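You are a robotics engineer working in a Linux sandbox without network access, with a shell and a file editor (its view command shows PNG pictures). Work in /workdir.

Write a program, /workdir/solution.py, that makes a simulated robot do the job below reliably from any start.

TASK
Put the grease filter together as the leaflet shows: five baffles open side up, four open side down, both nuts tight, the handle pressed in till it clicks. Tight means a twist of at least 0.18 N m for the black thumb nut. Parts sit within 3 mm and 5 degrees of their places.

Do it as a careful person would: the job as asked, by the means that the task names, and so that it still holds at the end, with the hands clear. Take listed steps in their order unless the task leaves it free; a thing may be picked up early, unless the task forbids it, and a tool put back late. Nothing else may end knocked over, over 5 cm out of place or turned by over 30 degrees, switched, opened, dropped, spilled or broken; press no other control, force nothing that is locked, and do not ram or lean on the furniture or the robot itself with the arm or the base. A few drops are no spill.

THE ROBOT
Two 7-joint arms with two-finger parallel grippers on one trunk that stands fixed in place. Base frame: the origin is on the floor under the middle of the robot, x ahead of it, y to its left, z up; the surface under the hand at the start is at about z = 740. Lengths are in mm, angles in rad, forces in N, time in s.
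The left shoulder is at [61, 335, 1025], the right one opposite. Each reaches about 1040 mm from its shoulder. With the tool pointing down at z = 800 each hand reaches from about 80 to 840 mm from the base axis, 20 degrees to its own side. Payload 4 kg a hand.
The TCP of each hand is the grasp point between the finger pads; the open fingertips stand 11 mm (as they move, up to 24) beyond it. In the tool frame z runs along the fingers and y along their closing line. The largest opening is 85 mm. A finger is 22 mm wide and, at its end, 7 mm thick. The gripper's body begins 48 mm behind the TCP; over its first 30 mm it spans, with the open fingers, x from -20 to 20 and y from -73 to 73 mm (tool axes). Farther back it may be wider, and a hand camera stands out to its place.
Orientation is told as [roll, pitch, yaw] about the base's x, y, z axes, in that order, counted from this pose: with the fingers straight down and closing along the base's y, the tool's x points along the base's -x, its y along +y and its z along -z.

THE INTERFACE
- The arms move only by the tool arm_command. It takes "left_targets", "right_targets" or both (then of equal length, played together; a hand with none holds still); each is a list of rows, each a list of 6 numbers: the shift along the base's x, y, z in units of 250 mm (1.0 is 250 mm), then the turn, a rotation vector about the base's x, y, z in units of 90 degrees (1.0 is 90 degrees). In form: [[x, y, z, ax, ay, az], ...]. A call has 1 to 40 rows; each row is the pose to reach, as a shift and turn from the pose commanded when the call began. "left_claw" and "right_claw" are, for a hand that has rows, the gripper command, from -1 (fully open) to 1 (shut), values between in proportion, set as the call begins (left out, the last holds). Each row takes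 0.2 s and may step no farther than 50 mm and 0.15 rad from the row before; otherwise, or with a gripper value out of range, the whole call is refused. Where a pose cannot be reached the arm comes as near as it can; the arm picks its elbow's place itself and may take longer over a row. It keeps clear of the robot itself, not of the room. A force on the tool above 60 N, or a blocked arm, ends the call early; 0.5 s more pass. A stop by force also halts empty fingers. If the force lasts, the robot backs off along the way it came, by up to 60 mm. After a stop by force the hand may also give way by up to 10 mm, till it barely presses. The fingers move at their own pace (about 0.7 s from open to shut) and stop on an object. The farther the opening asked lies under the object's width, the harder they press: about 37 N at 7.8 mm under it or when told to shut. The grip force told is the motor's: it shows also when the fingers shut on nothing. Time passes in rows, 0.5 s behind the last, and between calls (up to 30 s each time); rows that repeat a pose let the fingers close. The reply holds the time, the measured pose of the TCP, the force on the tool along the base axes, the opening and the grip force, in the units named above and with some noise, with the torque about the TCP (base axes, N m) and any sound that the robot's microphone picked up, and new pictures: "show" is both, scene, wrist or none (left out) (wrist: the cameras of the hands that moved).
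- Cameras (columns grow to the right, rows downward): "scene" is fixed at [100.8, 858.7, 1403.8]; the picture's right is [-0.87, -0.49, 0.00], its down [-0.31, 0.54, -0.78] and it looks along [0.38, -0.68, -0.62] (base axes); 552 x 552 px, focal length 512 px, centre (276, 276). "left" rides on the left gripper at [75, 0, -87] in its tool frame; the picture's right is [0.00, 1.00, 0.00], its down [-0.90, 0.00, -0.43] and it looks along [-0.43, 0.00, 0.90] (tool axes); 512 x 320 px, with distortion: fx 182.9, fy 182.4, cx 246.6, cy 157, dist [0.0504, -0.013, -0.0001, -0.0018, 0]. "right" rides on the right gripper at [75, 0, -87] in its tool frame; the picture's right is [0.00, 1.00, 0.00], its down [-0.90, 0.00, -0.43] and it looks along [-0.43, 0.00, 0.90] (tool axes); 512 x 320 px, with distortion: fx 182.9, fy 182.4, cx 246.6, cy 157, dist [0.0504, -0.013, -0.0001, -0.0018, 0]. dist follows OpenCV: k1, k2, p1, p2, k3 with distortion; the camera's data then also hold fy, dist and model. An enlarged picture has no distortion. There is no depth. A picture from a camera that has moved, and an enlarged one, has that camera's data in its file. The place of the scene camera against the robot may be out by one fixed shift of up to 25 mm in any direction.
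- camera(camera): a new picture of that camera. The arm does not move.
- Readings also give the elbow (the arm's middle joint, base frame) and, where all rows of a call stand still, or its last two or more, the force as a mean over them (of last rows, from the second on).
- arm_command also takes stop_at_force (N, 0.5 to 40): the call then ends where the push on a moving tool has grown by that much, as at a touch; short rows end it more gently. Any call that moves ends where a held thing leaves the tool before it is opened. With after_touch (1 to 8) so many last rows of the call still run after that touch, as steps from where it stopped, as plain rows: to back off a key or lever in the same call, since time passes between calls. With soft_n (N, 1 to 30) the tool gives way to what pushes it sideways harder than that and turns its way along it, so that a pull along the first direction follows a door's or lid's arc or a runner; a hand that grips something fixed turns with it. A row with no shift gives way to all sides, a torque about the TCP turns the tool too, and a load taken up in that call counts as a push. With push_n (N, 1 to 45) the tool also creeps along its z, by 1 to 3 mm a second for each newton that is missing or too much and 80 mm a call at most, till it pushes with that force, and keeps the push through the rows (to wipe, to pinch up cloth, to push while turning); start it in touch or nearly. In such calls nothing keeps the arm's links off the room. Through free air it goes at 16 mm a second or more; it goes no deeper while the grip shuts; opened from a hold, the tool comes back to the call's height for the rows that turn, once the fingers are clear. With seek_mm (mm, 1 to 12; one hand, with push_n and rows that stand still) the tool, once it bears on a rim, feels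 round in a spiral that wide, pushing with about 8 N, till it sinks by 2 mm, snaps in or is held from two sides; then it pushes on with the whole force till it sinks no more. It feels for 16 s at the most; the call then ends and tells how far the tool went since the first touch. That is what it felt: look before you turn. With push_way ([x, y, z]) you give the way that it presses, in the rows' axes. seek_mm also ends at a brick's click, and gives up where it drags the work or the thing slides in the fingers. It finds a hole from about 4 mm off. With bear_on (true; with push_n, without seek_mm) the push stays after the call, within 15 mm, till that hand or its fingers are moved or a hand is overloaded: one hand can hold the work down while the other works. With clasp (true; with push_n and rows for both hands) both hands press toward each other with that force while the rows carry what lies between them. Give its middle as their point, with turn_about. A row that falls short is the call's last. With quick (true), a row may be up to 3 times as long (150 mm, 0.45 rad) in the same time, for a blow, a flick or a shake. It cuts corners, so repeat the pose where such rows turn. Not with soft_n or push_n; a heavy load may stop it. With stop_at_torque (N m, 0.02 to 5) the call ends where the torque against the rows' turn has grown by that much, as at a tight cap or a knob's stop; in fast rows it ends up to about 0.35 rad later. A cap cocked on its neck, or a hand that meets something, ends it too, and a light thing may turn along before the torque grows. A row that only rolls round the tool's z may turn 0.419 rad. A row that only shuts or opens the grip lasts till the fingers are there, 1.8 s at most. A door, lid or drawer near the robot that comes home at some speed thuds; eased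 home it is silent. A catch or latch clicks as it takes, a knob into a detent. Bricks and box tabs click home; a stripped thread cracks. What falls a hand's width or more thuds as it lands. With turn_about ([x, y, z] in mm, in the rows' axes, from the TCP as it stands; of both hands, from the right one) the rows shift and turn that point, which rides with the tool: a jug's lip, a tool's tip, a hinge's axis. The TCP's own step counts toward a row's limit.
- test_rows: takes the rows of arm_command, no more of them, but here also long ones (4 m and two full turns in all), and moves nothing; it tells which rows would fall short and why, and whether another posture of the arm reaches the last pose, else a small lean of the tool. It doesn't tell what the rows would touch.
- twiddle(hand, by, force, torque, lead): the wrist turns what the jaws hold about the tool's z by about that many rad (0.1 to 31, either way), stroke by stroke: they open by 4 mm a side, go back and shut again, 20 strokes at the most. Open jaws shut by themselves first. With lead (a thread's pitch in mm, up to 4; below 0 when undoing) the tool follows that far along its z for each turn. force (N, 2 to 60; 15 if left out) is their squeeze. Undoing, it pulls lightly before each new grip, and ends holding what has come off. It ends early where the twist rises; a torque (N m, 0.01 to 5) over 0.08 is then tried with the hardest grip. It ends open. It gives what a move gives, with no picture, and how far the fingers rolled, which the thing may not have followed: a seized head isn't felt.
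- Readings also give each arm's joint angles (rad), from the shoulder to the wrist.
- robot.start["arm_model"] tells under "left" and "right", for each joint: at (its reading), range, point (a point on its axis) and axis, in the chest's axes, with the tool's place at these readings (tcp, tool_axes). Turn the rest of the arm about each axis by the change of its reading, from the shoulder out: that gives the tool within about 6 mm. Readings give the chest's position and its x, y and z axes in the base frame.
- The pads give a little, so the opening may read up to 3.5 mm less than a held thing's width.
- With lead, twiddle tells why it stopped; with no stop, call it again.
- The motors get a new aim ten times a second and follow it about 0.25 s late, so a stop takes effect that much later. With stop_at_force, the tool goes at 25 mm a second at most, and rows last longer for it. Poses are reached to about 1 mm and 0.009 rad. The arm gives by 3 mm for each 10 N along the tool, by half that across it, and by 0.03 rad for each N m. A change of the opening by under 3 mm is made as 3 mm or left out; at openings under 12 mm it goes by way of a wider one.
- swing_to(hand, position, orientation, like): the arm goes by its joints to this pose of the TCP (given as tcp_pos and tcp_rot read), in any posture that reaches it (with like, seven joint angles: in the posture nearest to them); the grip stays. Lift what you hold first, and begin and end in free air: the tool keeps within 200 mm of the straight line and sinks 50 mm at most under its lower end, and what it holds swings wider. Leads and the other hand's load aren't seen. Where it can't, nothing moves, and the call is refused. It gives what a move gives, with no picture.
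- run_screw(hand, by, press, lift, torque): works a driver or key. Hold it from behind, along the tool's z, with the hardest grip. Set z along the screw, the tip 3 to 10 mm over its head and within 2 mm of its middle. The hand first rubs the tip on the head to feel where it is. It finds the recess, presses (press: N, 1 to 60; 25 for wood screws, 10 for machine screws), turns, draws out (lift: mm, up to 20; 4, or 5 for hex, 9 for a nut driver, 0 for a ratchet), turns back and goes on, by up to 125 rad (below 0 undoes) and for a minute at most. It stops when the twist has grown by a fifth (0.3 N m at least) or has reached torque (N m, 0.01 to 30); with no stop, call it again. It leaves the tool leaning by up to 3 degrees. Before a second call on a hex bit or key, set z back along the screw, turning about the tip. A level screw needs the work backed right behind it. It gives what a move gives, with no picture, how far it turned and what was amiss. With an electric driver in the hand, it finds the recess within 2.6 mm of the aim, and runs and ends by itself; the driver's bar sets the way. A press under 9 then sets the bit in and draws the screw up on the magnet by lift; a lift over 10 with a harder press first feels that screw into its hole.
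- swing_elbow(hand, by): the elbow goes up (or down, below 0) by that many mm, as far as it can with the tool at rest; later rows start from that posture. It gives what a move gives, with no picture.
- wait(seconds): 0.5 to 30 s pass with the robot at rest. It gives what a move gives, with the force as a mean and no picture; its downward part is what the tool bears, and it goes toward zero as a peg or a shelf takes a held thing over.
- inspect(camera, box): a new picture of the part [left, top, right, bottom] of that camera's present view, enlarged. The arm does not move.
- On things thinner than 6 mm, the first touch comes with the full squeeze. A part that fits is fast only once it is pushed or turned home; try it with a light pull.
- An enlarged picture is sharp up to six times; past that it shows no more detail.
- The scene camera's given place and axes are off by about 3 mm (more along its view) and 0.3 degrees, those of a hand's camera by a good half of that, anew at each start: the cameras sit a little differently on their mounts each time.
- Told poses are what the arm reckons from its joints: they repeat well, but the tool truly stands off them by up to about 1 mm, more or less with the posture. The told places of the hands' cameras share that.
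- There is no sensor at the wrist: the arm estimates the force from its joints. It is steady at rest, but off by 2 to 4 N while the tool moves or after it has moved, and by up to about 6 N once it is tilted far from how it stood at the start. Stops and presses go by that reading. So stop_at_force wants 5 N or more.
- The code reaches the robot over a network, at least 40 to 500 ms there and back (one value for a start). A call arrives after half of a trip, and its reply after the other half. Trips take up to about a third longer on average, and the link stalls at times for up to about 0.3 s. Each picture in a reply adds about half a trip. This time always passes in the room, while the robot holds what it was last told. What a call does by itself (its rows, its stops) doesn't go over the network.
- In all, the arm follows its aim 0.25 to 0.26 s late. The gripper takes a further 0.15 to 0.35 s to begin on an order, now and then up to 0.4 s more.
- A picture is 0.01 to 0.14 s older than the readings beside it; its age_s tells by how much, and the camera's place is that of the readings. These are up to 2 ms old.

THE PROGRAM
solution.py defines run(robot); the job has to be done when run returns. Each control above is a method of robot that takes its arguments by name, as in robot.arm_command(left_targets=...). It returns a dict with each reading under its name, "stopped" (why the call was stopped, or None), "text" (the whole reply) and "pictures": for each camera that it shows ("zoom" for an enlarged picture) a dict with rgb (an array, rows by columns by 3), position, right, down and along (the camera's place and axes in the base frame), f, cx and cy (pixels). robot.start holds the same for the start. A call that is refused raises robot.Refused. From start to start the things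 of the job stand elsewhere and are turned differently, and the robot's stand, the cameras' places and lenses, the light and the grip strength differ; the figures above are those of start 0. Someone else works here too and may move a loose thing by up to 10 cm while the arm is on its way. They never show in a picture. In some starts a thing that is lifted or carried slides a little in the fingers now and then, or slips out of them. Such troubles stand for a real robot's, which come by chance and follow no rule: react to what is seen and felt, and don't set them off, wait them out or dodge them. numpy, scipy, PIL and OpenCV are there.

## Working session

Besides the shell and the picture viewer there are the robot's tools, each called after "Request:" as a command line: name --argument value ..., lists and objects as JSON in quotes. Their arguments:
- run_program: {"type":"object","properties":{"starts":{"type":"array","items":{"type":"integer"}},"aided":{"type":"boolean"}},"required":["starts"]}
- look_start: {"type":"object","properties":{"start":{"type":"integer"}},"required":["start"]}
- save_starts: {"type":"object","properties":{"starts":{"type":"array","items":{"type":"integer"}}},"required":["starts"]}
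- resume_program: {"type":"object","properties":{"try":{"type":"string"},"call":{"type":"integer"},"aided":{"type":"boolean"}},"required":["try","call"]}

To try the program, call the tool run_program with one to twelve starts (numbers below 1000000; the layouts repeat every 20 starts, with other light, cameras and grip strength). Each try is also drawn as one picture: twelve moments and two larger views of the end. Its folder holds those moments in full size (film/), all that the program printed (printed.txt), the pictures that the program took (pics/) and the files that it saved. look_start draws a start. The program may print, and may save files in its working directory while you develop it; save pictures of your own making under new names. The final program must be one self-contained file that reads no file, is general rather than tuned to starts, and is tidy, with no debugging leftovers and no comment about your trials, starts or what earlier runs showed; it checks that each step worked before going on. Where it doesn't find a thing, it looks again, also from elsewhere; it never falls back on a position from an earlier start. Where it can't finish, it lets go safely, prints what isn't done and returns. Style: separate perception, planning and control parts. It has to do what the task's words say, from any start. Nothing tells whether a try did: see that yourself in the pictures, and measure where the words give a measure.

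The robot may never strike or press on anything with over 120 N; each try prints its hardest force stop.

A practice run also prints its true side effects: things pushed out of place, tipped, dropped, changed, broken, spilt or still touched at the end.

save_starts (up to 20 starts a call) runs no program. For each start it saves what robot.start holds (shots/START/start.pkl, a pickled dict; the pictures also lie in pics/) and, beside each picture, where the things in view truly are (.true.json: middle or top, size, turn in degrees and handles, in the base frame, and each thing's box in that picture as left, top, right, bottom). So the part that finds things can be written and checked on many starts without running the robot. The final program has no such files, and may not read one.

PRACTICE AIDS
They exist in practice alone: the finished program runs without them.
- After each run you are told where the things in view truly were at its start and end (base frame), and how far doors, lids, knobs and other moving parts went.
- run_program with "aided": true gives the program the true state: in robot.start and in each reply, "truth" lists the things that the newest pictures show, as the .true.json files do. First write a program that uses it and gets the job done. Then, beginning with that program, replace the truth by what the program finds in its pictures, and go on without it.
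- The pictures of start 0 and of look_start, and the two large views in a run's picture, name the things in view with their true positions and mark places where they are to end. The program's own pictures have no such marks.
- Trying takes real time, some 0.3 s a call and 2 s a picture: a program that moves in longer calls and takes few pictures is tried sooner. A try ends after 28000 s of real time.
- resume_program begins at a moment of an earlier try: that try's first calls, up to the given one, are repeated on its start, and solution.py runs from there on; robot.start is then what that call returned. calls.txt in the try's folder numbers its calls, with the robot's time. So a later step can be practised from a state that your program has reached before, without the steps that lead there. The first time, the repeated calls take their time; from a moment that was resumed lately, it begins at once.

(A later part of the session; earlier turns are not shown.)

Request:
run_program --starts '[41,43,54,55]' --aided true

```text
start 41: the program ran to its end; ended at 2584 s after 934 calls; force stops 0; side effects: none; picture: runs/033_start41/film.png
truly, at the start (base frame, mm): 
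truly, at the end (base frame, mm): filter frame middle [546.0, -20.0, 768.0], turned -89.0 degrees; steel baffle middle [543.0, 80.0, 752.0], turned -89.0 degrees; steel baffle middle [548.0, -121.0, 752.0], turned -89.0 degrees; steel baffle middle [546.0, -71.0, 752.0], turned -89.0 degrees; steel baffle middle [546.0, -21.0, 752.0], turned -89.0 degrees; steel baffle middle [545.0, 30.0, 752.0], turned 91.0 degrees; steel baffle middle [544.0, 55.0, 761.0], turned -89.0 degrees; steel baffle middle [546.0, -95.0, 761.0], turned -89.0 degrees; steel baffle middle [544.0, 5.0, 761.0], turned -89.0 degrees; steel baffle middle [546.0, -45.0, 761.0], turned -89.0 degrees; clamp bar middle [546.0, -19.0, 777.0], turned 91.0 degrees; black thumb nut middle [543.0, 107.0, 790.0], turned -137.0 degrees; black thumb nut middle [548.0, -147.0, 790.0], turned -118.0 degrees; black filter handle middle [546.0, -19.0, 794.0], turned 91.0 degrees; rinse aid box middle [594.0, 635.0, 825.0], turned -90.0 degrees; long black divider middle [422.0, -700.0, 768.0], turned -90.0 degrees
443 flipping
1157 The handle went in without a click: turning the clamp bar over.
2584 The filter is assembled.
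real 2309 s, cpu 96 s, 159 pictures

start 43: the program ran to its end; ended at 2878 s after 921 calls; force stops 0; side effects: none; picture: runs/033_start43/film.png
truly, at the start (base frame, mm): filter frame middle [518.0, 69.0, 768.0], turned 170.0 degrees; steel baffle middle [483.0, 252.0, 749.0], turned -100.0 degrees; steel baffle middle [613.0, 327.0, 749.0], turned -87.0 degrees; steel baffle middle [517.0, 393.0, 749.0], turned -89.0 degrees; steel baffle middle [562.0, 451.0, 749.0], turned -91.0 degrees; steel baffle middle [540.0, 603.0, 749.0], turned -77.0 degrees; steel baffle middle [529.0, -105.0, 749.0], turned -90.0 degrees; steel baffle middle [500.0, -193.0, 749.0], turned -90.0 degrees; steel baffle middle [565.0, -250.0, 749.0], turned -87.0 degrees; steel baffle middle [571.0, -356.0, 749.0], turned -82.0 degrees; clamp bar middle [336.0, 493.0, 746.0], turned 107.0 degrees; black thumb nut middle [314.0, -2.0, 747.0], turned 135.0 degrees; black thumb nut middle [296.0, -140.0, 747.0], turned 53.0 degrees; black filter handle middle [367.0, -135.0, 765.0], turned -97.0 degrees; handle block middle [367.0, -135.0, 747.0], turned -97.0 degrees
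truly, at the end (base frame, mm): filter frame middle [516.0, 69.0, 768.0], turned 169.0 degrees; steel baffle middle [417.0, 87.0, 752.0], turned -11.0 degrees; steel baffle middle [615.0, 51.0, 752.0], turned -11.0 degrees; steel baffle middle [566.0, 60.0, 752.0], turned -11.0 degrees; steel baffle middle [517.0, 69.0, 752.0], turned -11.0 degrees; steel baffle middle [467.0, 78.0, 752.0], turned -11.0 degrees; steel baffle middle [443.0, 83.0, 761.0], turned -11.0 degrees; steel baffle middle [590.0, 55.0, 761.0], turned -11.0 degrees; steel baffle middle [492.0, 74.0, 761.0], turned -11.0 degrees; steel baffle middle [541.0, 66.0, 761.0], turned -11.0 degrees; clamp bar middle [515.0, 70.0, 777.0], turned 169.0 degrees; black thumb nut middle [391.0, 93.0, 790.0], turned 119.0 degrees; black thumb nut middle [641.0, 46.0, 790.0], turned 137.0 degrees; black filter handle middle [515.0, 70.0, 794.0], turned -11.0 degrees; long black divider middle [422.0, -600.0, 768.0], turned -90.0 degrees; short white divider middle [474.0, -600.0, 768.0], turned 90.0 degrees
573 flipping
1345 The handle went in without a click: turning the clamp bar over.
2878 The filter is assembled.
real 2449 s, cpu 108 s, 157 pictures

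start 54: the program ran to its end; ended at 2927 s after 978 calls; force stops 0; side effects: none; picture: runs/033_start54/film.png
truly, at the start (base frame, mm): 
truly, at the end (base frame, mm): filter frame middle [609.0, 204.0, 768.0], turned -4.0 degrees; steel baffle middle [709.0, 197.0, 752.0], turned -4.0 degrees; steel baffle middle [508.0, 211.0, 752.0], turned -4.0 degrees; steel baffle middle [659.0, 200.0, 752.0], turned -4.0 degrees; steel baffle middle [609.0, 204.0, 752.0], turned 176.0 degrees; steel baffle middle [559.0, 208.0, 752.0], turned -4.0 degrees; steel baffle middle [583.0, 207.0, 761.0], turned -4.0 degrees; steel baffle middle [684.0, 199.0, 761.0], turned 176.0 degrees; steel baffle middle [634.0, 202.0, 761.0], turned -4.0 degrees; steel baffle middle [533.0, 210.0, 761.0], turned 176.0 degrees; clamp bar middle [609.0, 204.0, 777.0], turned 176.0 degrees; black thumb nut middle [735.0, 196.0, 790.0], turned 166.0 degrees; black thumb nut middle [482.0, 213.0, 790.0], turned 167.0 degrees; black filter handle middle [609.0, 204.0, 794.0], turned 176.0 degrees; long black divider middle [522.0, -600.0, 768.0], turned -90.0 degrees; green marker middle [435.0, -670.0, 756.0], turned -90.0 degrees
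555 flipping
1002 Setback with the thumb nuts: the grip is not as wide as the nut
1440 The handle went in without a click: turning the clamp bar over.
2927 The filter is assembled.
real 2428 s, cpu 110 s, 178 pictures

start 55: the program ran to its end; ended at 2964 s after 984 calls; force stops 0; side effects: none; picture: runs/033_start55/film.png
truly, at the start (base frame, mm): filter frame middle [425.0, 112.0, 768.0], turned -91.0 degrees; steel baffle middle [443.0, 292.0, 749.0], turned 91.0 degrees; steel baffle middle [505.0, 363.0, 749.0], turned -87.0 degrees; steel baffle middle [515.0, 477.0, 749.0], turned -89.0 degrees; steel baffle middle [392.0, 614.0, 749.0], turned 178.0 degrees; steel baffle middle [643.0, 633.0, 749.0], turned -78.0 degrees; steel baffle middle [465.0, -65.0, 749.0], turned -90.0 degrees; steel baffle middle [436.0, -135.0, 749.0], turned -99.0 degrees; steel baffle middle [501.0, -208.0, 749.0], turned -90.0 degrees; steel baffle middle [442.0, -276.0, 749.0], turned -86.0 degrees; clamp bar middle [253.0, 513.0, 746.0], turned 88.0 degrees; black thumb nut middle [260.0, -106.0, 747.0], turned 100.0 degrees; black thumb nut middle [432.0, -376.0, 747.0], turned 169.0 degrees; black filter handle middle [299.0, -336.0, 747.0], turned -74.0 degrees; leaflet middle [732.0, 212.0, 873.0], turned -95.0 degrees; handle block middle [300.0, -200.0, 747.0], turned -90.0 degrees
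truly, at the end (base frame, mm): filter frame middle [421.0, 111.0, 768.0], turned -91.0 degrees; steel baffle middle [419.0, 10.0, 752.0], turned 89.0 degrees; steel baffle middle [423.0, 210.0, 752.0], turned -91.0 degrees; steel baffle middle [420.0, 60.0, 752.0], turned -91.0 degrees; steel baffle middle [422.0, 160.0, 752.0], turned 89.0 degrees; steel baffle middle [420.0, 111.0, 752.0], turned -91.0 degrees; steel baffle middle [421.0, 85.0, 761.0], turned -91.0 degrees; steel baffle middle [422.0, 187.0, 761.0], turned -91.0 degrees; steel baffle middle [419.0, 35.0, 761.0], turned -91.0 degrees; steel baffle middle [421.0, 137.0, 761.0], turned -91.0 degrees; clamp bar middle [421.0, 111.0, 777.0], turned 89.0 degrees; black thumb nut middle [423.0, 238.0, 790.0], turned 80.0 degrees; black thumb nut middle [418.0, -16.0, 790.0], turned -104.0 degrees; black filter handle middle [421.0, 111.0, 794.0], turned -91.0 degrees; short white divider middle [424.0, -550.0, 768.0], turned 90.0 degrees; long black divider middle [372.0, -550.0, 768.0], turned -90.0 degrees
565 flipping
1346 The handle went in without a click: turning the clamp bar over.
2265 Setback with the thumb nuts: the grip is not as wide as the nut
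2964 The filter is assembled.
real 2440 s, cpu 110 s, 177 pictures
```

```bash
cd /workdir; for s in 41 54; do echo == $s; grep -v "~" runs/033_start$s/log.txt | sed -n '/without a click/,$p' | grep -v -E "obstacle|  frame #|[0-9] frame #|<frame|hold #" | awk '/loosened/{n++; if(n%25>2) next} {print}' | cut -c1-190; done; grep -c HEARD runs/033*/log.txt; grep -v "~" runs/033_start55/log.txt | grep -B6 "Setback" | cut -c1-170;  grep -v "~" runs/033_start54/log.txt | grep -B4 "Setback" | cut -c1-170
```

```text
== 41
1157 !! The handle went in without a click: turning the clamp bar over.
1165 grip l [546.1 -21.4 823.2] w=14.0 F=[-2.0, 1.1, 2.3] 
1166 drawn l [546.8 -21.  837. ] w=14.0 F=[-0.6, 1.6, -3.2]  -1.40
1197 loosened r [ 548.8 -147.7  810.1] w=41.2 F=[2.3, -2.3, -0.7]  -1.80
1208 loosened r [ 548.3 -147.5  809.6] w=41.7 F=[3.1, -1.3, 0.5]  -1.80
1465 loosened r [ 548.  -147.4  810.2] w=41.7 F=[1.0, -1.5, 0.6]  -1.80
1472 grip r [ 547.6 -148.1  815.4] w=28.0 F=[1.6, -2.5, 1.3] 
1474 drawn r [ 547.5 -148.3  827.8] w=28.0 F=[2.1, -1.8, -1.1]  0.08
1514 loosened l [543.3 107.1 810.3] w=41.7 F=[-1.0, 1.0, -0.5]  -1.80
1525 loosened l [543.4 106.1 809.7] w=41.7 F=[-0.5, 1.1, -2.1]  -1.80
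1780 loosened l [543.7 105.6 809.5] w=41.7 F=[-1.7, 0.8, -2.8]  -1.80
1789 grip l [543.4 106.3 815.3] w=27.7 F=[-2.9, -1.8, 1.1] 
1790 drawn l [543.5 105.4 827.8] w=27.7 F=[-1.2, 0.3, -1.3]  0.08
1867 searched <clamp bar [544.8 -20.6 771.2] 91.0 s=1.00> #126 #127 #128 #129
1881 searched <clamp bar, upside down [546.7 -21.  770.4] 91.3 s=1.00> #130 #131 #132 #133
1881 strays <clamp bar [543.4 -20.5 770.6] 91.1 s=0.84>(up [0. 6.]) <clamp bar [543.4 -20.7 770.9] 91.1 s=0.79>(up [0. 5.])
1881 survey
     #110-125
     <nut [550.6 295.3 740. ] 0.0 s=0.84>
     <nut [ 546.1 -287.8  740. ] 0.0 s=0.84>
     <handle, on its pegs [346.2 299.8 740. ] 109.4 s=0.80>
     <handle block [ 348.4 -350.   740. ] 90.1 s=0.80>
     <clamp bar, upside down [543.4 -20.5 770.6] 91.1 s=0.84>(up [0. 6.])
1881 plan side 1 cost 24.2 <clamp bar, upside down [543.4 -20.5 770.6] 91.1 s=0.84>(up [0. 6.]) grasp [20.   0.   3.7] tilt 0 w 22 seat [ 0.   0.  30.4] handover
1901 examine #134 #135 <clamp bar, upside down [544.4 -20.3 771.3] 91.0 s=0.78>(up [ 0. 10.]) [ 0.2 -1.   0.8  2.1  0.  -0.1]
1909 grip l [546.8   0.4 798.4] w=22.4 F=[-0.8, 0.7, 0.6] 
1910 lifted #136 <clamp bar, upside down [544.1 -20.3 849.7] 91.3 s=0.94>(up [ 0. 10.])
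1919 held out <clamp bar [409.8   4.6 984.8] -0.0 s=0.93>(up [ -1. 100.]) [-0.  -0.5  0.3  0.  -0.1 -0.1]
1932 handover #138 <clamp bar [409.4   3.9 986.2] -0.1 s=0.88>(up [ -0. 100.]) [-0.5  1.4  0.7 -5.  -0.1  0.2]
1940 grip r [389.4 -22.7 986.4] w=22.4 F=[3.7, -6.2, 0.1] 
1972 lowered r [545.6 -40.4 799.1] w=22.4 F=[1.9, -1.3, 1.3] touch [ 0.2  0.  -1.6  0.2  0.1 -0.1]
1976 confirm #141 <clamp bar [544.8 -19.8 770.4] 91.5 s=0.91> [ 0.4 -0.4  0.   0.   0.   0.1] 0.91
1976 plan side 1 cost 1.2 <nut [550.6 295.3 740. ] 0.0 s=0.84> grasp [0. 0. 4.] tilt 0 w 28 seat [127.    0.   42.4]
1989 examine #142 #143 <nut [550.9 295.5 740. ] 0.0 s=0.84> [0.4 0.3 0.  0.  0.  0. ]
1998 grip l [550.7 295.6 766.7] w=28.0 F=[-3.4, -0.1, 0.2] 
1999 lifted #144 <nut [551.  295.7 818. ] 0.1 s=0.96>
2006 lowered l [543.7 106.2 815.1] w=28.0 F=[-2.5, 0.7, 0.8]  [-0.4 -0.3 -5.4  0.  -0.  -0.1]
2251 tightened l [543.5 106.1 809.6] w=41.7 F=[-1.9, 0.6, -1.9] he twist at the wrist rose to the torque asked for 38.06 [-0.3 -0.1  0.1  0.1 -0.1 19.1] [0.  0.3]
2256 confirm #147 <nut [543.6 105.8 782.4] -9.2 s=0.97> [0.  0.2 0.  0.  0.  0. ] 0.79
2256 plan side -1 cost 1.2 <nut [ 546.1 -287.8  740. ] 0.0 s=0.84> grasp [0. 0. 4.] tilt 0 w 28 seat [-127.     0.    42.4]
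2265 examine #148 #149 <nut [ 547.3 -288.2  740. ] 0.0 s=0.88> [ 1.2 -0.5  0.   0.   0.   0. ]
2273 grip r [ 547.8 -288.8  766.5] w=28.0 F=[0.5, -2.5, 1.3] 
2274 lifted #150 <nut [ 548.1 -288.2  817.7] -0.0 s=0.98>
2283 lowered r [ 547.5 -147.8  815.5] w=28.0 F=[1.3, -1.7, -0.2]  [ 0.2  0.2 -5.9  0.2  0.1 -0.1]
2531 tightened r [ 547.6 -146.6  809.7] w=42.3 F=[0.0, -3.0, -0.1] he twist at the wrist rose to the torque asked for 38.30 [ 0.2  1.4 -0.1  0.2 -0.  38.3] [-0.   1.4]
2536 confirm #153 <nut [ 547.5 -146.7  782.4] 17.6 s=0.96> [0.2 0.2 0.  0.  0.  0. ] 0.77
2536 plan side 1 cost 2.4 <handle, on its pegs [346.2 299.8 740. ] 109.4 s=0.80> grasp [ 0.  0. 30.] tilt 0 w 14 seat [ 0.   0.  42.4]
2551 examine #154 #155 <handle, on its pegs [346.1 300.8 740. ] 109.1 s=0.88> [ 1.  -0.2  0.   0.   0.  -0.3]
2558 grip l [346.  300.9 792.9] w=14.0 F=[-0.4, -0.1, 0.4] 
2559 lifted #156 <handle, on its pegs [345.8 300.  817.8] 109.0 s=0.94>
2568 lowered l [546.2 -18.5 834.1] w=14.0 F=[-2.8, 0.8, 1.5]  [-0.5  0.  -7.3  0.1  0.1  0.3]
   HEARD snap t=2571
2571 pressed l [546.  -18.4 826.6] w=14.0 F=[-12.7, 6.9, 31.8]  [-0.3 -0.2  0.2 -0.6 -0.2  0. ]
2576 confirm #159 <handle, upright [546.1 -19.5 782.4] 91.2 s=0.83> [-0.2  0.1  0.   0.   0.  -0. ] 0.48
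2584 !! The filter is assembled.
== 54
1440 !! The handle went in without a click: turning the clamp bar over.
1452 grip l [607.8 205.3 823.2] w=14.0 F=[-0.1, -0.5, 2.6] 
1453 drawn l [608.  205.8 836.6] w=14.0 F=[-1.2, 0.8, -1.6]  -1.80
1482 loosened l [734.6 196.3 809.6] w=41.6 F=[0.2, 1.3, 0.1]  -1.80
1494 loosened l [734.4 196.6 809.3] w=41.6 F=[-0.1, 0.4, -1.0]  -1.80
1765 loosened l [735.2 195.8 809.2] w=41.1 F=[0.6, 0.7, -1.5]  -1.80
1774 grip l [734.7 195.1 815.7] w=27.6 F=[0.1, 0.2, 1.5] 
1775 drawn l [734.6 194.8 827.5] w=27.6 F=[0.7, 0.3, -1.7]  -0.22
1804 loosened l [481.8 212.7 809.6] w=41.1 F=[0.3, 0.7, -0.4]  -1.80
1816 loosened l [481.5 213.1 809.8] w=42.1 F=[0.6, 0.2, -0.7]  -1.80
2082 loosened l [481.9 212.2 809.5] w=41.1 F=[0.5, 1.3, -0.4]  -1.80
2095 grip l [481.1 212.4 816.1] w=27.6 F=[0.7, -0.1, 1.5] 
2096 drawn l [482.  212.5 827.5] w=27.6 F=[0.6, 1.1, -0.3]  -0.22
2196 searched <clamp bar [647.8  33.5 771.5] 178.0 s=1.00> #146 #147 #148
2213 searched <clamp bar, upside down [608.4 203.9 770.4] 176.0 s=1.00> #149 #150 #151 #152
2213 strays <clamp bar [608.  204.7 770.5] 176.4 s=0.91> <clamp bar [608.4 203.9 770.5] 176.4 s=0.82> <clamp bar, on its side [603.6 101.5 775.5] -3.9 s=0.51>
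2213 survey
     #130-145
     <nut [621.8 447.2 740. ] 0.0 s=0.86>
     <nut [404.4 386.5 740. ] 0.0 s=0.84>
     <handle block [ 450.7 -250.6  740. ] 89.8 s=0.81>
     <handle, on its pegs [660.4 377.  740. ] 96.1 s=0.80>
     <clamp bar, upside down [608.  204.7 770.5] 176.4 s=0.91>
2213 plan side 1 cost 26.5 <clamp bar, upside down [608.  204.7 770.5] 176.4 s=0.91> grasp [-20.    0.    3.7] tilt 0 w 22 seat [ 0.   0.  30.4] handover
2226 examine #153 #154 <clamp bar, upside down [608.  204.6 771.3] 176.4 s=0.81> [0.  0.  0.8 0.2 0.2 0. ]
2235 grip l [627.9 203.4 798.4] w=22.1 F=[-0.6, 0.6, 2.1] 
2236 lifted #155 <clamp bar, upside down [608.7 204.3 849.1] 176.4 s=0.88>
2244 held out <clamp bar [ 430.6    5.3 1005.7] 163.1 s=0.87>(up [100.  -0.]) [-0.  -0.   0.3 -0.   0.   0.1]
2257 handover #157 <clamp bar [ 429.9    4.2 1004.9] 85.9 s=0.89>(up [100.   0.]) [-0.8  0.7  1.1 -3.9  0.2 -0.2]
2265 grip r [ 429.5  -24.7 1016.6] w=22.1 F=[-1.0, -1.4, -1.9] 
2292 lowered r [595.9 205.1 799. ] w=22.1 F=[2.7, -0.7, -0.5]  [ 0.  -0.2  0.3  0.1 -0.2 -0.2]
2298 confirm #160 <clamp bar [606.9 204.3 770.4] 176.2 s=0.90> [-0.3 -0.   0.   0.   0.  -0.2] 0.90
2298 plan side 1 cost 4.3 <nut [621.8 447.2 740. ] 0.0 s=0.86> grasp [0. 0. 4.] tilt 0 w 28 seat [-127.     0.    42.4]
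2311 examine #161 #162 <nut [621.6 447.3 740. ] 0.0 s=0.89> [-0.3  0.1  0.   0.   0.   0. ]
2320 grip l [621.7 447.9 766.9] w=27.3 F=[0.4, 0.8, 2.6] 
2322 lifted #163 <nut [621.6 448.  818.4] -0.0 s=0.97>
2331 lowered l [734.6 195.9 815.5] w=27.3 F=[1.1, 0.8, 3.0]  [-0.2  0.1 -5.8  0.   0.1  0.1]
2590 tightened l [735.1 195.6 809.1] w=41.1 F=[1.6, 0.2, 0.9] he twist at the wrist rose to the torque asked for 38.06 [ 0.3 -0.2  0.6 -0.1 -0.1 26. ] [ 0.3 -0.2]
2595 confirm #166 <nut [735.2 195.4 782.4] 4.5 s=0.89> [ 0.2 -0.1  0.   0.   0.  -0. ] 0.75
2595 plan side 1 cost 1.0 <nut [404.4 386.5 740. ] 0.0 s=0.84> grasp [0. 0. 4.] tilt 0 w 28 seat [127.    0.   42.4]
2602 examine #167 #168 <nut [404.1 386.6 740. ] 0.0 s=0.88> [-0.3  0.2  0.   0.   0.   0. ]
2610 grip l [404.5 387.2 767.3] w=28.1 F=[1.4, 1.0, 1.1] 
2611 lifted #169 <nut [404.6 386.5 817.4] 0.1 s=0.98>
2619 lowered l [481.7 212.5 816. ] w=28.1 F=[0.2, 0.8, 2.6]  [ 0.1 -0.1 -5.8  0.1  0.1  0. ]
2878 tightened l [481.8 211.7 810.5] w=41.1 F=[0.4, 1.2, 0.9] he twist at the wrist rose to the torque asked for 38.06 [ 0.8  0.1 -0.3  0.1 -0.2 22.4] [ 0.2 -0.8]
2884 confirm #172 <nut [481.9 212.2 782.4] 0.2 s=0.97> [-0.1 -0.1  0.   0.   0.  -0. ] 0.78
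2884 plan side 1 cost 3.0 <handle, on its pegs [659.6 377.6 740. ] 95.8 s=0.80> grasp [ 0.  0. 30.] tilt 0 w 14 seat [ 0.   0.  42.4]
2889 examine #173 #174 <handle, on its pegs [660.3 377.7 740. ] 96.4 s=0.86> [ 0.  -0.7  0.   0.   0.   0.6]
2900 grip l [660.3 378.5 793.1] w=14.0 F=[0.0, 0.7, 0.5] 
2902 lifted #175 <handle, on its pegs [660.3 377.4 819.3] 96.4 s=0.92>
2912 lowered l [608.7 204.6 833.2] w=14.0 F=[2.7, -0.1, 0.5]  [-0.  -0.3 -7.3  0.  -0.1 -0.1]
   HEARD snap t=2915
2915 pressed l [609.2 203.6 826.7] w=14.0 F=[-9.1, 3.4, 30.8]  [ 0.6  0.7 -0.8  0.  -0.  -0.1]
2921 confirm #178 <handle, upright [608.1 204.  782.4] 176.2 s=0.95> [0.5 0.5 0.  0.  0.  0.1] 0.52
2927 !! The filter is assembled.
runs/033_start41/log.txt:1
runs/033_start43/log.txt:1
runs/033_start54/log.txt:1
runs/033_start55/log.txt:1
2241 lowered r [420.7 130.  798.4] w=22.4 F=[-0.5, 2.0, 2.0]  [ 0.2 -0.1 -0.9 -0.1 -0.  -0. ]
2246 frame #141 <frame [420.2 110.  740.1] 89.2 s=0.88> [-0.1 -0. ]
2246 confirm #141 <clamp bar [420.5 110.1 770.4] 89.2 s=0.87> [ 0.1 -0.3  0.   0.   0.   0. ] 0.87
2246 plan side 1 cost 2.1 <nut [503.3 361.5 740. ] 0.0 s=0.86> grasp [0. 0. 4.] tilt 0 w 28 seat [-127.     0.    42.4]
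2257 examine #142 #143 <nut [503.9 361.2 740. ] 0.0 s=0.86> [ 0.6 -0.3  0.   0.   0.   0. ]
2265 grip l [503.8 361.1 766.8] w=0.0 F=[0.0, 1.1, 1.5] 
2265 !! Setback with the thumb nuts: the grip is not as wide as the nut
 986 frame #94 <frame [607.4 205.1 740.3] 176.3 s=0.79> [-1.  -3.4]
 986 plan side 1 cost 6.1 <nut [439.4 127.1 740. ] 0.0 s=0.87> grasp [0. 0. 4.] tilt 0 w 28 seat [-127.     0.    42.4]
 993 examine #95 #96 <nut [439.5 127.5 740. ] 0.0 s=0.87> [0.1 0.5 0.  0.  0.  0. ]
1002 grip l [439.8 127.9 766.8] w=0.0 F=[0.6, -0.8, 3.3] 
1002 !! Setback with the thumb nuts: the grip is not as wide as the nut
```

```bash
cd /workdir && ls && wc -l src/*.py && cat dev/mk.sh && cat src/p0_head.py src/p1_models.py
```

```text
__pycache__
dev
log.txt
pics
runs
shots
solution.py
src
src_019
src_029
start0
v
  100 src/p0_head.py
  265 src/p1_models.py
  464 src/p2_percep.py
  466 src/p3_plan.py
  105 src/p4_control.py
  484 src/p5_job.py
 1884 total
#!/bin/bash
# usage: mk.sh [extra dev files]
cd /workdir; cat src/p*.py "$@" > solution.py; python3 -m py_compile solution.py
"""Assemble the grease filter: nine baffles, clamp bar, two thumb nuts and the handle.

The file has five parts: geometry and part models, perception, planning, control, and the job.
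Lengths are in mm, angles in rad, forces in N. A pose is a 4 x 4 matrix in the base frame.
"""
from contextlib import suppress
from dataclasses import dataclass, field, replace
from itertools import islice, product

import cv2
import numpy as np
from scipy.ndimage import gaussian_filter1d, maximum_filter
from scipy.spatial.distance import cdist
from scipy.spatial.transform import Rotation


class Trouble(Exception):
    """A step did not work out."""


# ======================================================================================
# Geometry
# ======================================================================================

TABLE_Z = 740.0
TOOL_DOWN = np.diag([-1.0, 1.0, -1.0, 1.0])


def shift(x=0.0, y=0.0, z=0.0):
    pose = np.eye(4)
    pose[:3, 3] = x, y, z
    return pose


def turn(x=0.0, y=0.0, z=0.0):
    """The rotation by the rotation vector (x, y, z)."""
    pose = np.eye(4)
    pose[:3, :3] = Rotation.from_rotvec([x, y, z]).as_matrix()
    return pose


def twist(step):
    """The pose for three shifts and a rotation vector."""
    return shift(*step[:3]) @ turn(*step[3:])


def inverse(pose):
    return np.linalg.inv(pose)


def apply(pose, points):
    return np.asarray(points, float) @ pose[:3, :3].T + pose[:3, 3]


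def rotvec(pose):
    return Rotation.from_matrix(pose[:3, :3]).as_rotvec()


def heading(pose):
    return np.arctan2(pose[1, 0], pose[0, 0])


def flat_pose(x, y, yaw, z=TABLE_Z):
    return shift(x, y, z) @ turn(z=yaw)


def tool_pose(x, y, z, yaw, tilt=0.0):
    """A pose of the tool pointing down; a positive tilt raises the camera's side."""
    return shift(x, y, z) @ turn(z=yaw) @ turn(y=tilt) @ TOOL_DOWN


def raised(pose, by):
    return shift(z=by) @ pose


def blend(start, end, share):
    """The pose that share of the way from start to end."""
    pose = turn(*share * rotvec(end @ inverse(start))) @ start
    pose[:3, 3] = start[:3, 3] + share * (end[:3, 3] - start[:3, 3])
    return pose


def gap(start, end):
    """The distance and the angle between two poses."""
    return np.linalg.norm(end[:3, 3] - start[:3, 3]), np.linalg.norm(rotvec(end @ inverse(start)))


def between(start, end, stride, angle):
    """Evenly spaced poses after start and up to end."""
    count = int(max(1, *np.ceil(np.divide(gap(start, end), (stride, angle)))))
    return [blend(start, end, (k + 1) / count) for k in range(count)]


def wrap(angle, period=2 * np.pi):
    return (angle + period / 2) % period - period / 2


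def unit(vectors):
    return vectors / np.maximum(np.linalg.norm(vectors, axis=-1, keepdims=True), 1e-9)


# ======================================================================================
# Part models: visible edges, and boxes that hide what lies behind them
# ======================================================================================

def box(x0, x1, y0, y1, z0, z1):
    return np.sort([[x0, y0, z0], [x1, y1, z1]], axis=0).astype(float)


def box_edges(corners):
    bits = [(i, j, k) for i in (0, 1) for j in (0, 1) for k in (0, 1)]
    at = {b: corners[list(b), [0, 1, 2]] for b in bits}
    return [(at[a], at[b]) for a in bits for b in bits
            if a < b and sum(p != q for p, q in zip(a, b)) == 1]


def chain(*points):
    return list(zip(points[:-1], points[1:]))


def ring(x, y, z, radius, sides=16):
    angles = np.linspace(0, 2 * np.pi, sides + 1)
    return chain(*[(x + radius * np.cos(a), y + radius * np.sin(a), z) for a in angles])


def disc_boxes(x, y, z0, z1, radius):
    """Boxes that fill most of an upright cylinder."""
    return [box(x - radius * np.cos(a), x + radius * np.cos(a),
                y - radius * np.sin(a), y + radius * np.sin(a), z0, z1)
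            for a in np.linspace(0.15, np.pi / 2 - 0.15, 7)]


class Shape:
    """A part's model, with its origin under its middle and its length along x.

    Its edge points fall into four groups, two sides and two ends; the sides may be thinned out.
    It looks the same after a turn by its period. Rounded edges may show off their lines by `rounding`.
    """

    def __init__(self, name, lines, boxes, spacing=2.0, thinning=1, period=np.pi, tone=None, rounding=0.1):
        self.name, self.spacing, self.thinning = name, spacing, thinning
        self.period, self.tone, self.rounding = period, tone, rounding
        self.kind, self.laid = self, np.eye(4)
        self.lines, self.boxes = np.array(lines, float), np.array(boxes, float)
        self.bounds = np.array([self.boxes[:, 0].min(0), self.boxes[:, 1].max(0)])
        points, tangents = [np.zeros((0, 3))], [np.zeros((0, 3))]
        for a, b in self.lines:
            count = max(1, round(np.linalg.norm(b - a) / spacing))
            points.append(a + np.outer((np.arange(count) + 0.5) / count, b - a))
            tangents.append(np.tile(unit(b - a), (count, 1)))
        points, tangents = np.vstack(points), np.vstack(tangents)
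        side = (np.abs(tangents[:, 0]) > 0.999) & (np.abs(points[:, 1]) > 0.55 * self.bounds[1, 1])
        keep = ~side | (np.arange(len(side)) % thinning == 0)
        self.points, self.tangents = points[keep], tangents[keep]
        self.groups = np.where(side, points[:, 1] > 0, 2 + (points[:, 0] > 0))[keep]

    def lying(self, name, pose, period=None):
        """The same kind of part, laid by a shift and quarter turns."""
        shape = Shape(name, apply(pose, self.lines), np.sort(apply(pose, self.boxes), axis=1),
                      self.spacing, self.thinning, period or self.period, self.tone, self.rounding)
        shape.kind, shape.laid = self, pose
        return shape

    def top_edges(self):
        """The points and tangents of the level edges that show from above."""
        shown = ((np.abs(self.tangents[:, 2]) < 0.1) & (self.points[:, 2] > 0.5)
                 & ~self.hides(self.points, np.array([0, 0, 1e5])))
        return self.points[shown], self.tangents[shown]

    def flat_top(self):
        """The middle of its largest level face."""
        low, high = max(self.boxes, key=lambda solid: np.prod(solid[1, :2] - solid[0, :2]))
        return np.array([*(low[:2] + high[:2]) / 2, high[2]])

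    def underside(self):
        """A grid of points on its lowest faces."""
        low, high = self.bounds[:, :2] + [[0.5], [-0.5]]
        grid = np.array(list(product(np.linspace(low[0], high[0], int((high[0] - low[0]) / 5) + 2),
                                     np.linspace(low[1], high[1], 4))))[:, None]
        covered = ((grid >= self.boxes[:, 0, :2]) & (grid <= self.boxes[:, 1, :2])).all(2)
        return np.column_stack([grid[:, 0], np.where(covered, self.boxes[:, 0, 2], np.inf).min(1)])[covered.any(1)]

    def hides(self, points, eye):
        """Which of the points it hides from the eye; all are given in its own axes."""
        way = eye - points
        way[np.abs(way) < 1e-9] = 1e-9
        near = (self.boxes[:, 0] + 0.25 - points[:, None]) / way[:, None]
        far = (self.boxes[:, 1] - 0.25 - points[:, None]) / way[:, None]
        enter, leave = np.minimum(near, far).max(2), np.maximum(near, far).min(2)
        return ((enter < leave) & (leave > 0) & (enter < 1)).any(1)


RIB_PITCH, LEDGE_TOP, POST_TOP, SIDE_TOP, WALL_TOP = 25.0, 3.0, 27.4, 30.1, 37.7
STUD_X, STUD_TOP = 127.0, 56.0
PEG_X, PEG_LENGTH = 36.0, 9.0
BAFFLE_END, BAR_HEIGHT, BLOCK_HEIGHT, NUT_HEIGHT = 95.0, 12.0, 14.0, 15.0


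def frame_shape():
    lines, boxes = [], []
    for s in (1, -1):
        walls = [box(-119.8, 119.8, s * 96.2, s * 107.7, 0, WALL_TOP),
                 box(s * 120.2, s * 133.7, -107.8, 107.8, 0, SIDE_TOP)]
        posts = [box(k * RIB_PITCH - 4.8, k * RIB_PITCH + 4.8, s * 76.3, s * 88.6,
                     LEDGE_TOP, POST_TOP) for k in (-3, -1, 1, 3)]
        for solid in walls + posts:
            lines += [(a, b) for a, b in box_edges(solid) if max(a[2], b[2]) > LEDGE_TOP]
        lines += [((-120, s * 76.1, LEDGE_TOP), (120, s * 76.1, LEDGE_TOP)),
                  ((-133.7, s * 107.9, 0), (133.7, s * 107.9, 0)),
                  ((s * 133.7, -107.8, 0), (s * 133.7, 107.8, 0)),
                  ((s * 120.1, -76.1, 0), (s * 120.1, 76.1, 0))]
        boxes += walls + posts + [box(s * STUD_X - 3, s * STUD_X + 3, -3, 3, SIDE_TOP, STUD_TOP)]
        for x in np.arange(-4, 5) * RIB_PITCH:
            boxes.append(box(x - 2.3, x + 2.3, s * 89, s * 96.2, 0, 32))
            lines += [((x + dx, s * 89, WALL_TOP), (x + dx, s * 96.2, WALL_TOP)) for dx in (-0.6, 0.6)]
    return Shape("frame", lines, boxes, spacing=4.0)


def baffle_shape():
    """A baffle with its open side up."""
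    end = BAFFLE_END
    lines, boxes = [], [box(-87.5, 87.5, -18, 18, 0, 1.2)]
    for s in (1, -1):
        boxes += [box(-end, end, s * 16.9, s * 18, 0, 18), box(-end, end, s * 3.8, s * 18, 0, 1.2)]
        lines += [((-end, s * y, z), (end, s * y, z)) for y, z in ((17.6, 18), (17.85, 0), (16.95, 1.2))]
        for z in (0, 1.2):
            lines.append(((s * 87.5, -3.7, z), (s * 87.5, 3.7, z)))
            for t in (1, -1):
                lines += [((s * end, t * 17, z), (s * end, t * 5.2, z)),
                          ((s * 93.5, t * 3.7, z), (s * 87.5, t * 3.7, z))]
        lines += [((s * end, t * 17.3, 1.2), (s * end, t * 17.3, 18)) for t in (1, -1)]
    return Shape("baffle, open side up", lines, boxes, thinning=3)


def slab_shape(name, length, width, height, holes, hole_radius, tone=None):
    x, y, r = length / 2 - 0.1, width / 2 - 0.1, 3.0
    lines = [line for hole in holes for line in ring(hole, 0, height, hole_radius, 12)]
    for z in (0, height):
        for s in (1, -1):
            lines += [((r - x, s * y, z), (x - r, s * y, z)), ((s * x, r - y, z), (s * x, y - r, z))]
    return Shape(name, lines, [box(-x, x, -y, y, 0, height)], thinning=3, tone=tone, rounding=0.2)


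def nut_shape():
    """The knurled head of a nut, on its narrow boss."""
    under, top = 4.8, NUT_HEIGHT - 0.3
    boxes = disc_boxes(0, 0, under, top, 13.8) + [box(-5, 5, -5, 5, 0, under)]
    return Shape("nut", ring(0, 0, top, 14, 32) + ring(0, 0, under, 13.9, 32), boxes,
                 spacing=0.9, period=0, tone="black", rounding=0.3)


def handle_shape():
    """The upright handle; its origin lies between the soles of its legs."""
    outer, inner, side, sole, under, top = 43.2, 28.6, 6.7, 0.6, 19.2, 29.4
    boxes, lines = [box(-outer, outer, -side, side, under, top)], []
    outline = [(-outer, sole), (-outer, top), (outer, top), (outer, sole), (inner, sole), (inner, under),
               (-inner, under), (-inner, sole), (-outer, sole)]
    for s in (1, -1):
        lines += chain(*[(x, s * side, z) for x, z in outline])
        lines += [((s * PEG_X + dx, 0, -6.5), (s * PEG_X + dx, 0, -1)) for dx in (-3.45, 3.45)]
        boxes += [box(s * inner, s * outer, -side, side, sole, top),
                  box(s * PEG_X - 2.5, s * PEG_X + 2.5, -2, 2, -PEG_LENGTH, sole)]
    lines += [((x, 1 - side, z), (x, side - 1, z)) for x, z in outline[:-1]]
    return Shape("handle, upright", lines, boxes, tone="black", rounding=0.4)


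FRAME = frame_shape()
BLOCK = slab_shape("handle block", 104, 32, BLOCK_HEIGHT, (-PEG_X, PEG_X), 4.3, tone="tan")
BAFFLE_UP = baffle_shape()
BAFFLE_DOWN = BAFFLE_UP.lying("baffle, open side down", shift(z=18) @ turn(x=np.pi))
BAFFLE_SIDE = BAFFLE_UP.lying("baffle, on its side", shift(y=9, z=18) @ turn(x=np.pi / 2), 2 * np.pi)
BAR = slab_shape("clamp bar", 272, 22, BAR_HEIGHT, (-STUD_X, -PEG_X, PEG_X, STUD_X), 3.55)
BAR_OVER = BAR.lying("clamp bar, upside down", shift(z=BAR_HEIGHT) @ turn(x=np.pi))
BAR_SIDE = BAR.lying("clamp bar, on its side", shift(y=6, z=11) @ turn(x=np.pi / 2))
NUT = nut_shape()
NUT_OVER = NUT.lying("nut, upside down", shift(z=NUT_HEIGHT) @ turn(x=np.pi))
HANDLE = handle_shape()
HANDLE_SIDE = HANDLE.lying("handle, on its side", shift(y=11, z=7) @ turn(x=np.pi / 2), 2 * np.pi)
HANDLE_IN_BLOCK = HANDLE.lying("handle, in its block", shift(z=BLOCK_HEIGHT))
HANDLE_ON_PEGS = HANDLE.lying("handle, on its pegs", shift(z=PEG_LENGTH))
HANDLE_OVER = HANDLE.lying("handle, upside down", shift(z=30) @ turn(x=np.pi))

ATTITUDES = {BAFFLE_UP: (BAFFLE_UP, BAFFLE_DOWN, BAFFLE_SIDE), BAR: (BAR, BAR_SIDE), NUT: (NUT, NUT_OVER),
             HANDLE: (HANDLE_SIDE, HANDLE_IN_BLOCK, HANDLE_ON_PEGS, HANDLE_OVER), BLOCK: (BLOCK,)}
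USUAL = (BAFFLE_UP, BAFFLE_DOWN, BAR, NUT, HANDLE_SIDE, HANDLE_IN_BLOCK, BLOCK)


def tip_reach(opening):
    """How far the fingertips stand beyond the TCP."""
    return np.interp(opening, [14, 28, 36, 46, 65, 85], [24.5, 24.0, 23.3, 21.9, 18.0, 11.0])


def gripper_shape(opening):
    """The gripper in the tool's axes, a little oversize."""
    tip, half = tip_reach(opening), opening / 2
    boxes = [box(-21, 21, -48, 48, -110, -48), box(-40, 40, -48, 48, -110, -80)]
    for s in (1, -1):
        boxes += [box(-13, 13, s * (half - 1), s * (half + 14), tip - 45, tip + 1.5),
                  box(-15, 15, s * (half - 1), s * (half + 30), tip - 60, tip - 24),
                  box(-21, 21, s * min(half - 1, 14), s * (half + 42), -70, tip - 46),
                  box(-21, 21, s * 14, s * 85, -90, tip - 58)]
    return Shape("gripper", [], boxes)


def gripper_points(opening):
    """Points on the outside of the fingers, the gripper, the camera and the wrist, in the tool's axes."""
    tip, half = tip_reach(opening), opening / 2
    profile = [(half, tip), (half, tip - 12), (half, tip - 24), (half + 7.5, tip), (half + 7.5, tip - 7),
               (half + 7.5, tip - 14), (half + 13, tip - 19), (half + 19, tip - 28), (half + 25, tip - 38),
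               (half + 31, tip - 47), (half / 2 + 52, tip - 70), (73, -70), (73, -85)]
    points = [(x, s * y, z) for y, z in profile for s in (1, -1) for x in (-11, -4, 4, 11)]
    points += [(x, y, -48) for x in (-20, 0, 20) for y in (-25, 0, 25)]
    points += [(radius * np.cos(a), radius * np.sin(a), z) for a in np.arange(12) * np.pi / 6
               for radius, z in ((38, -75), (42, -110), (48, -150), (48, -200))]
    points += list(product((55, 78, 100), (-28, 0, 28), (-78, -120)))
    return np.array(points, float)


def pads_shape():
    """The outline of the fully open finger pads, as the hand camera sees it, in the tool's axes."""
    lines = []
    for s in (1, -1):
        lines += [((-10.7, s * 42.65, -18), (-10.7, s * 42.65, 3)), ((11, s * 49.5, -4), (11, s * 49.5, 5)),
                  ((-6, s * 42.65, 10.8), (6, s * 42.65, 10.8)), ((10.1, s * 43.7, 9), (10.1, s * 48, 9))]
    return Shape("pads", lines, [box(-1, 1, -1, 1, -60, -59)], spacing=0.7)


@dataclass(eq=False)
class Thing:
    """A part at a pose, with how well the pictures bear that out (0 to 1)."""
    shape: Shape
    pose: np.ndarray
    support: float = 1.0

    @property
    def at(self):
        return self.pose[:3, 3]

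    @property
    def on_table(self):
        return abs(self.at[2] - TABLE_Z) < 2 and self.pose[2, 2] > 0.999

    def hides(self, points, eye):
        local = inverse(self.pose)
        return self.shape.hides(apply(local, points), apply(local, eye))

    @property
    def corners(self):
        return apply(self.pose, list(product(*self.shape.bounds.T)))

    def outline(self, margin=0.0):
        """The corners of its footprint on the table."""
        middle, size, angle = cv2.minAreaRect(self.corners[:, :2].astype(np.float32))
        return cv2.boxPoints((middle, (size[0] + 2 * margin, size[1] + 2 * margin), angle))

    def distance(self, points):
        """How far the nearest of the points is from it, or from what lies under it."""
        local = apply(inverse(self.pose), points)[:, None]
        outside = np.maximum(self.shape.boxes[:, 0] - local, local - self.shape.boxes[:, 1])
        outside[..., 2] = local[..., 2] - self.shape.boxes[:, 1, 2]
        return float(np.linalg.norm(np.maximum(outside, 0), axis=2).min())

    def overlaps(self, other, margin=0.0):
        return cv2.intersectConvexConvex(self.outline(margin), other.outline())[0] > 0
```

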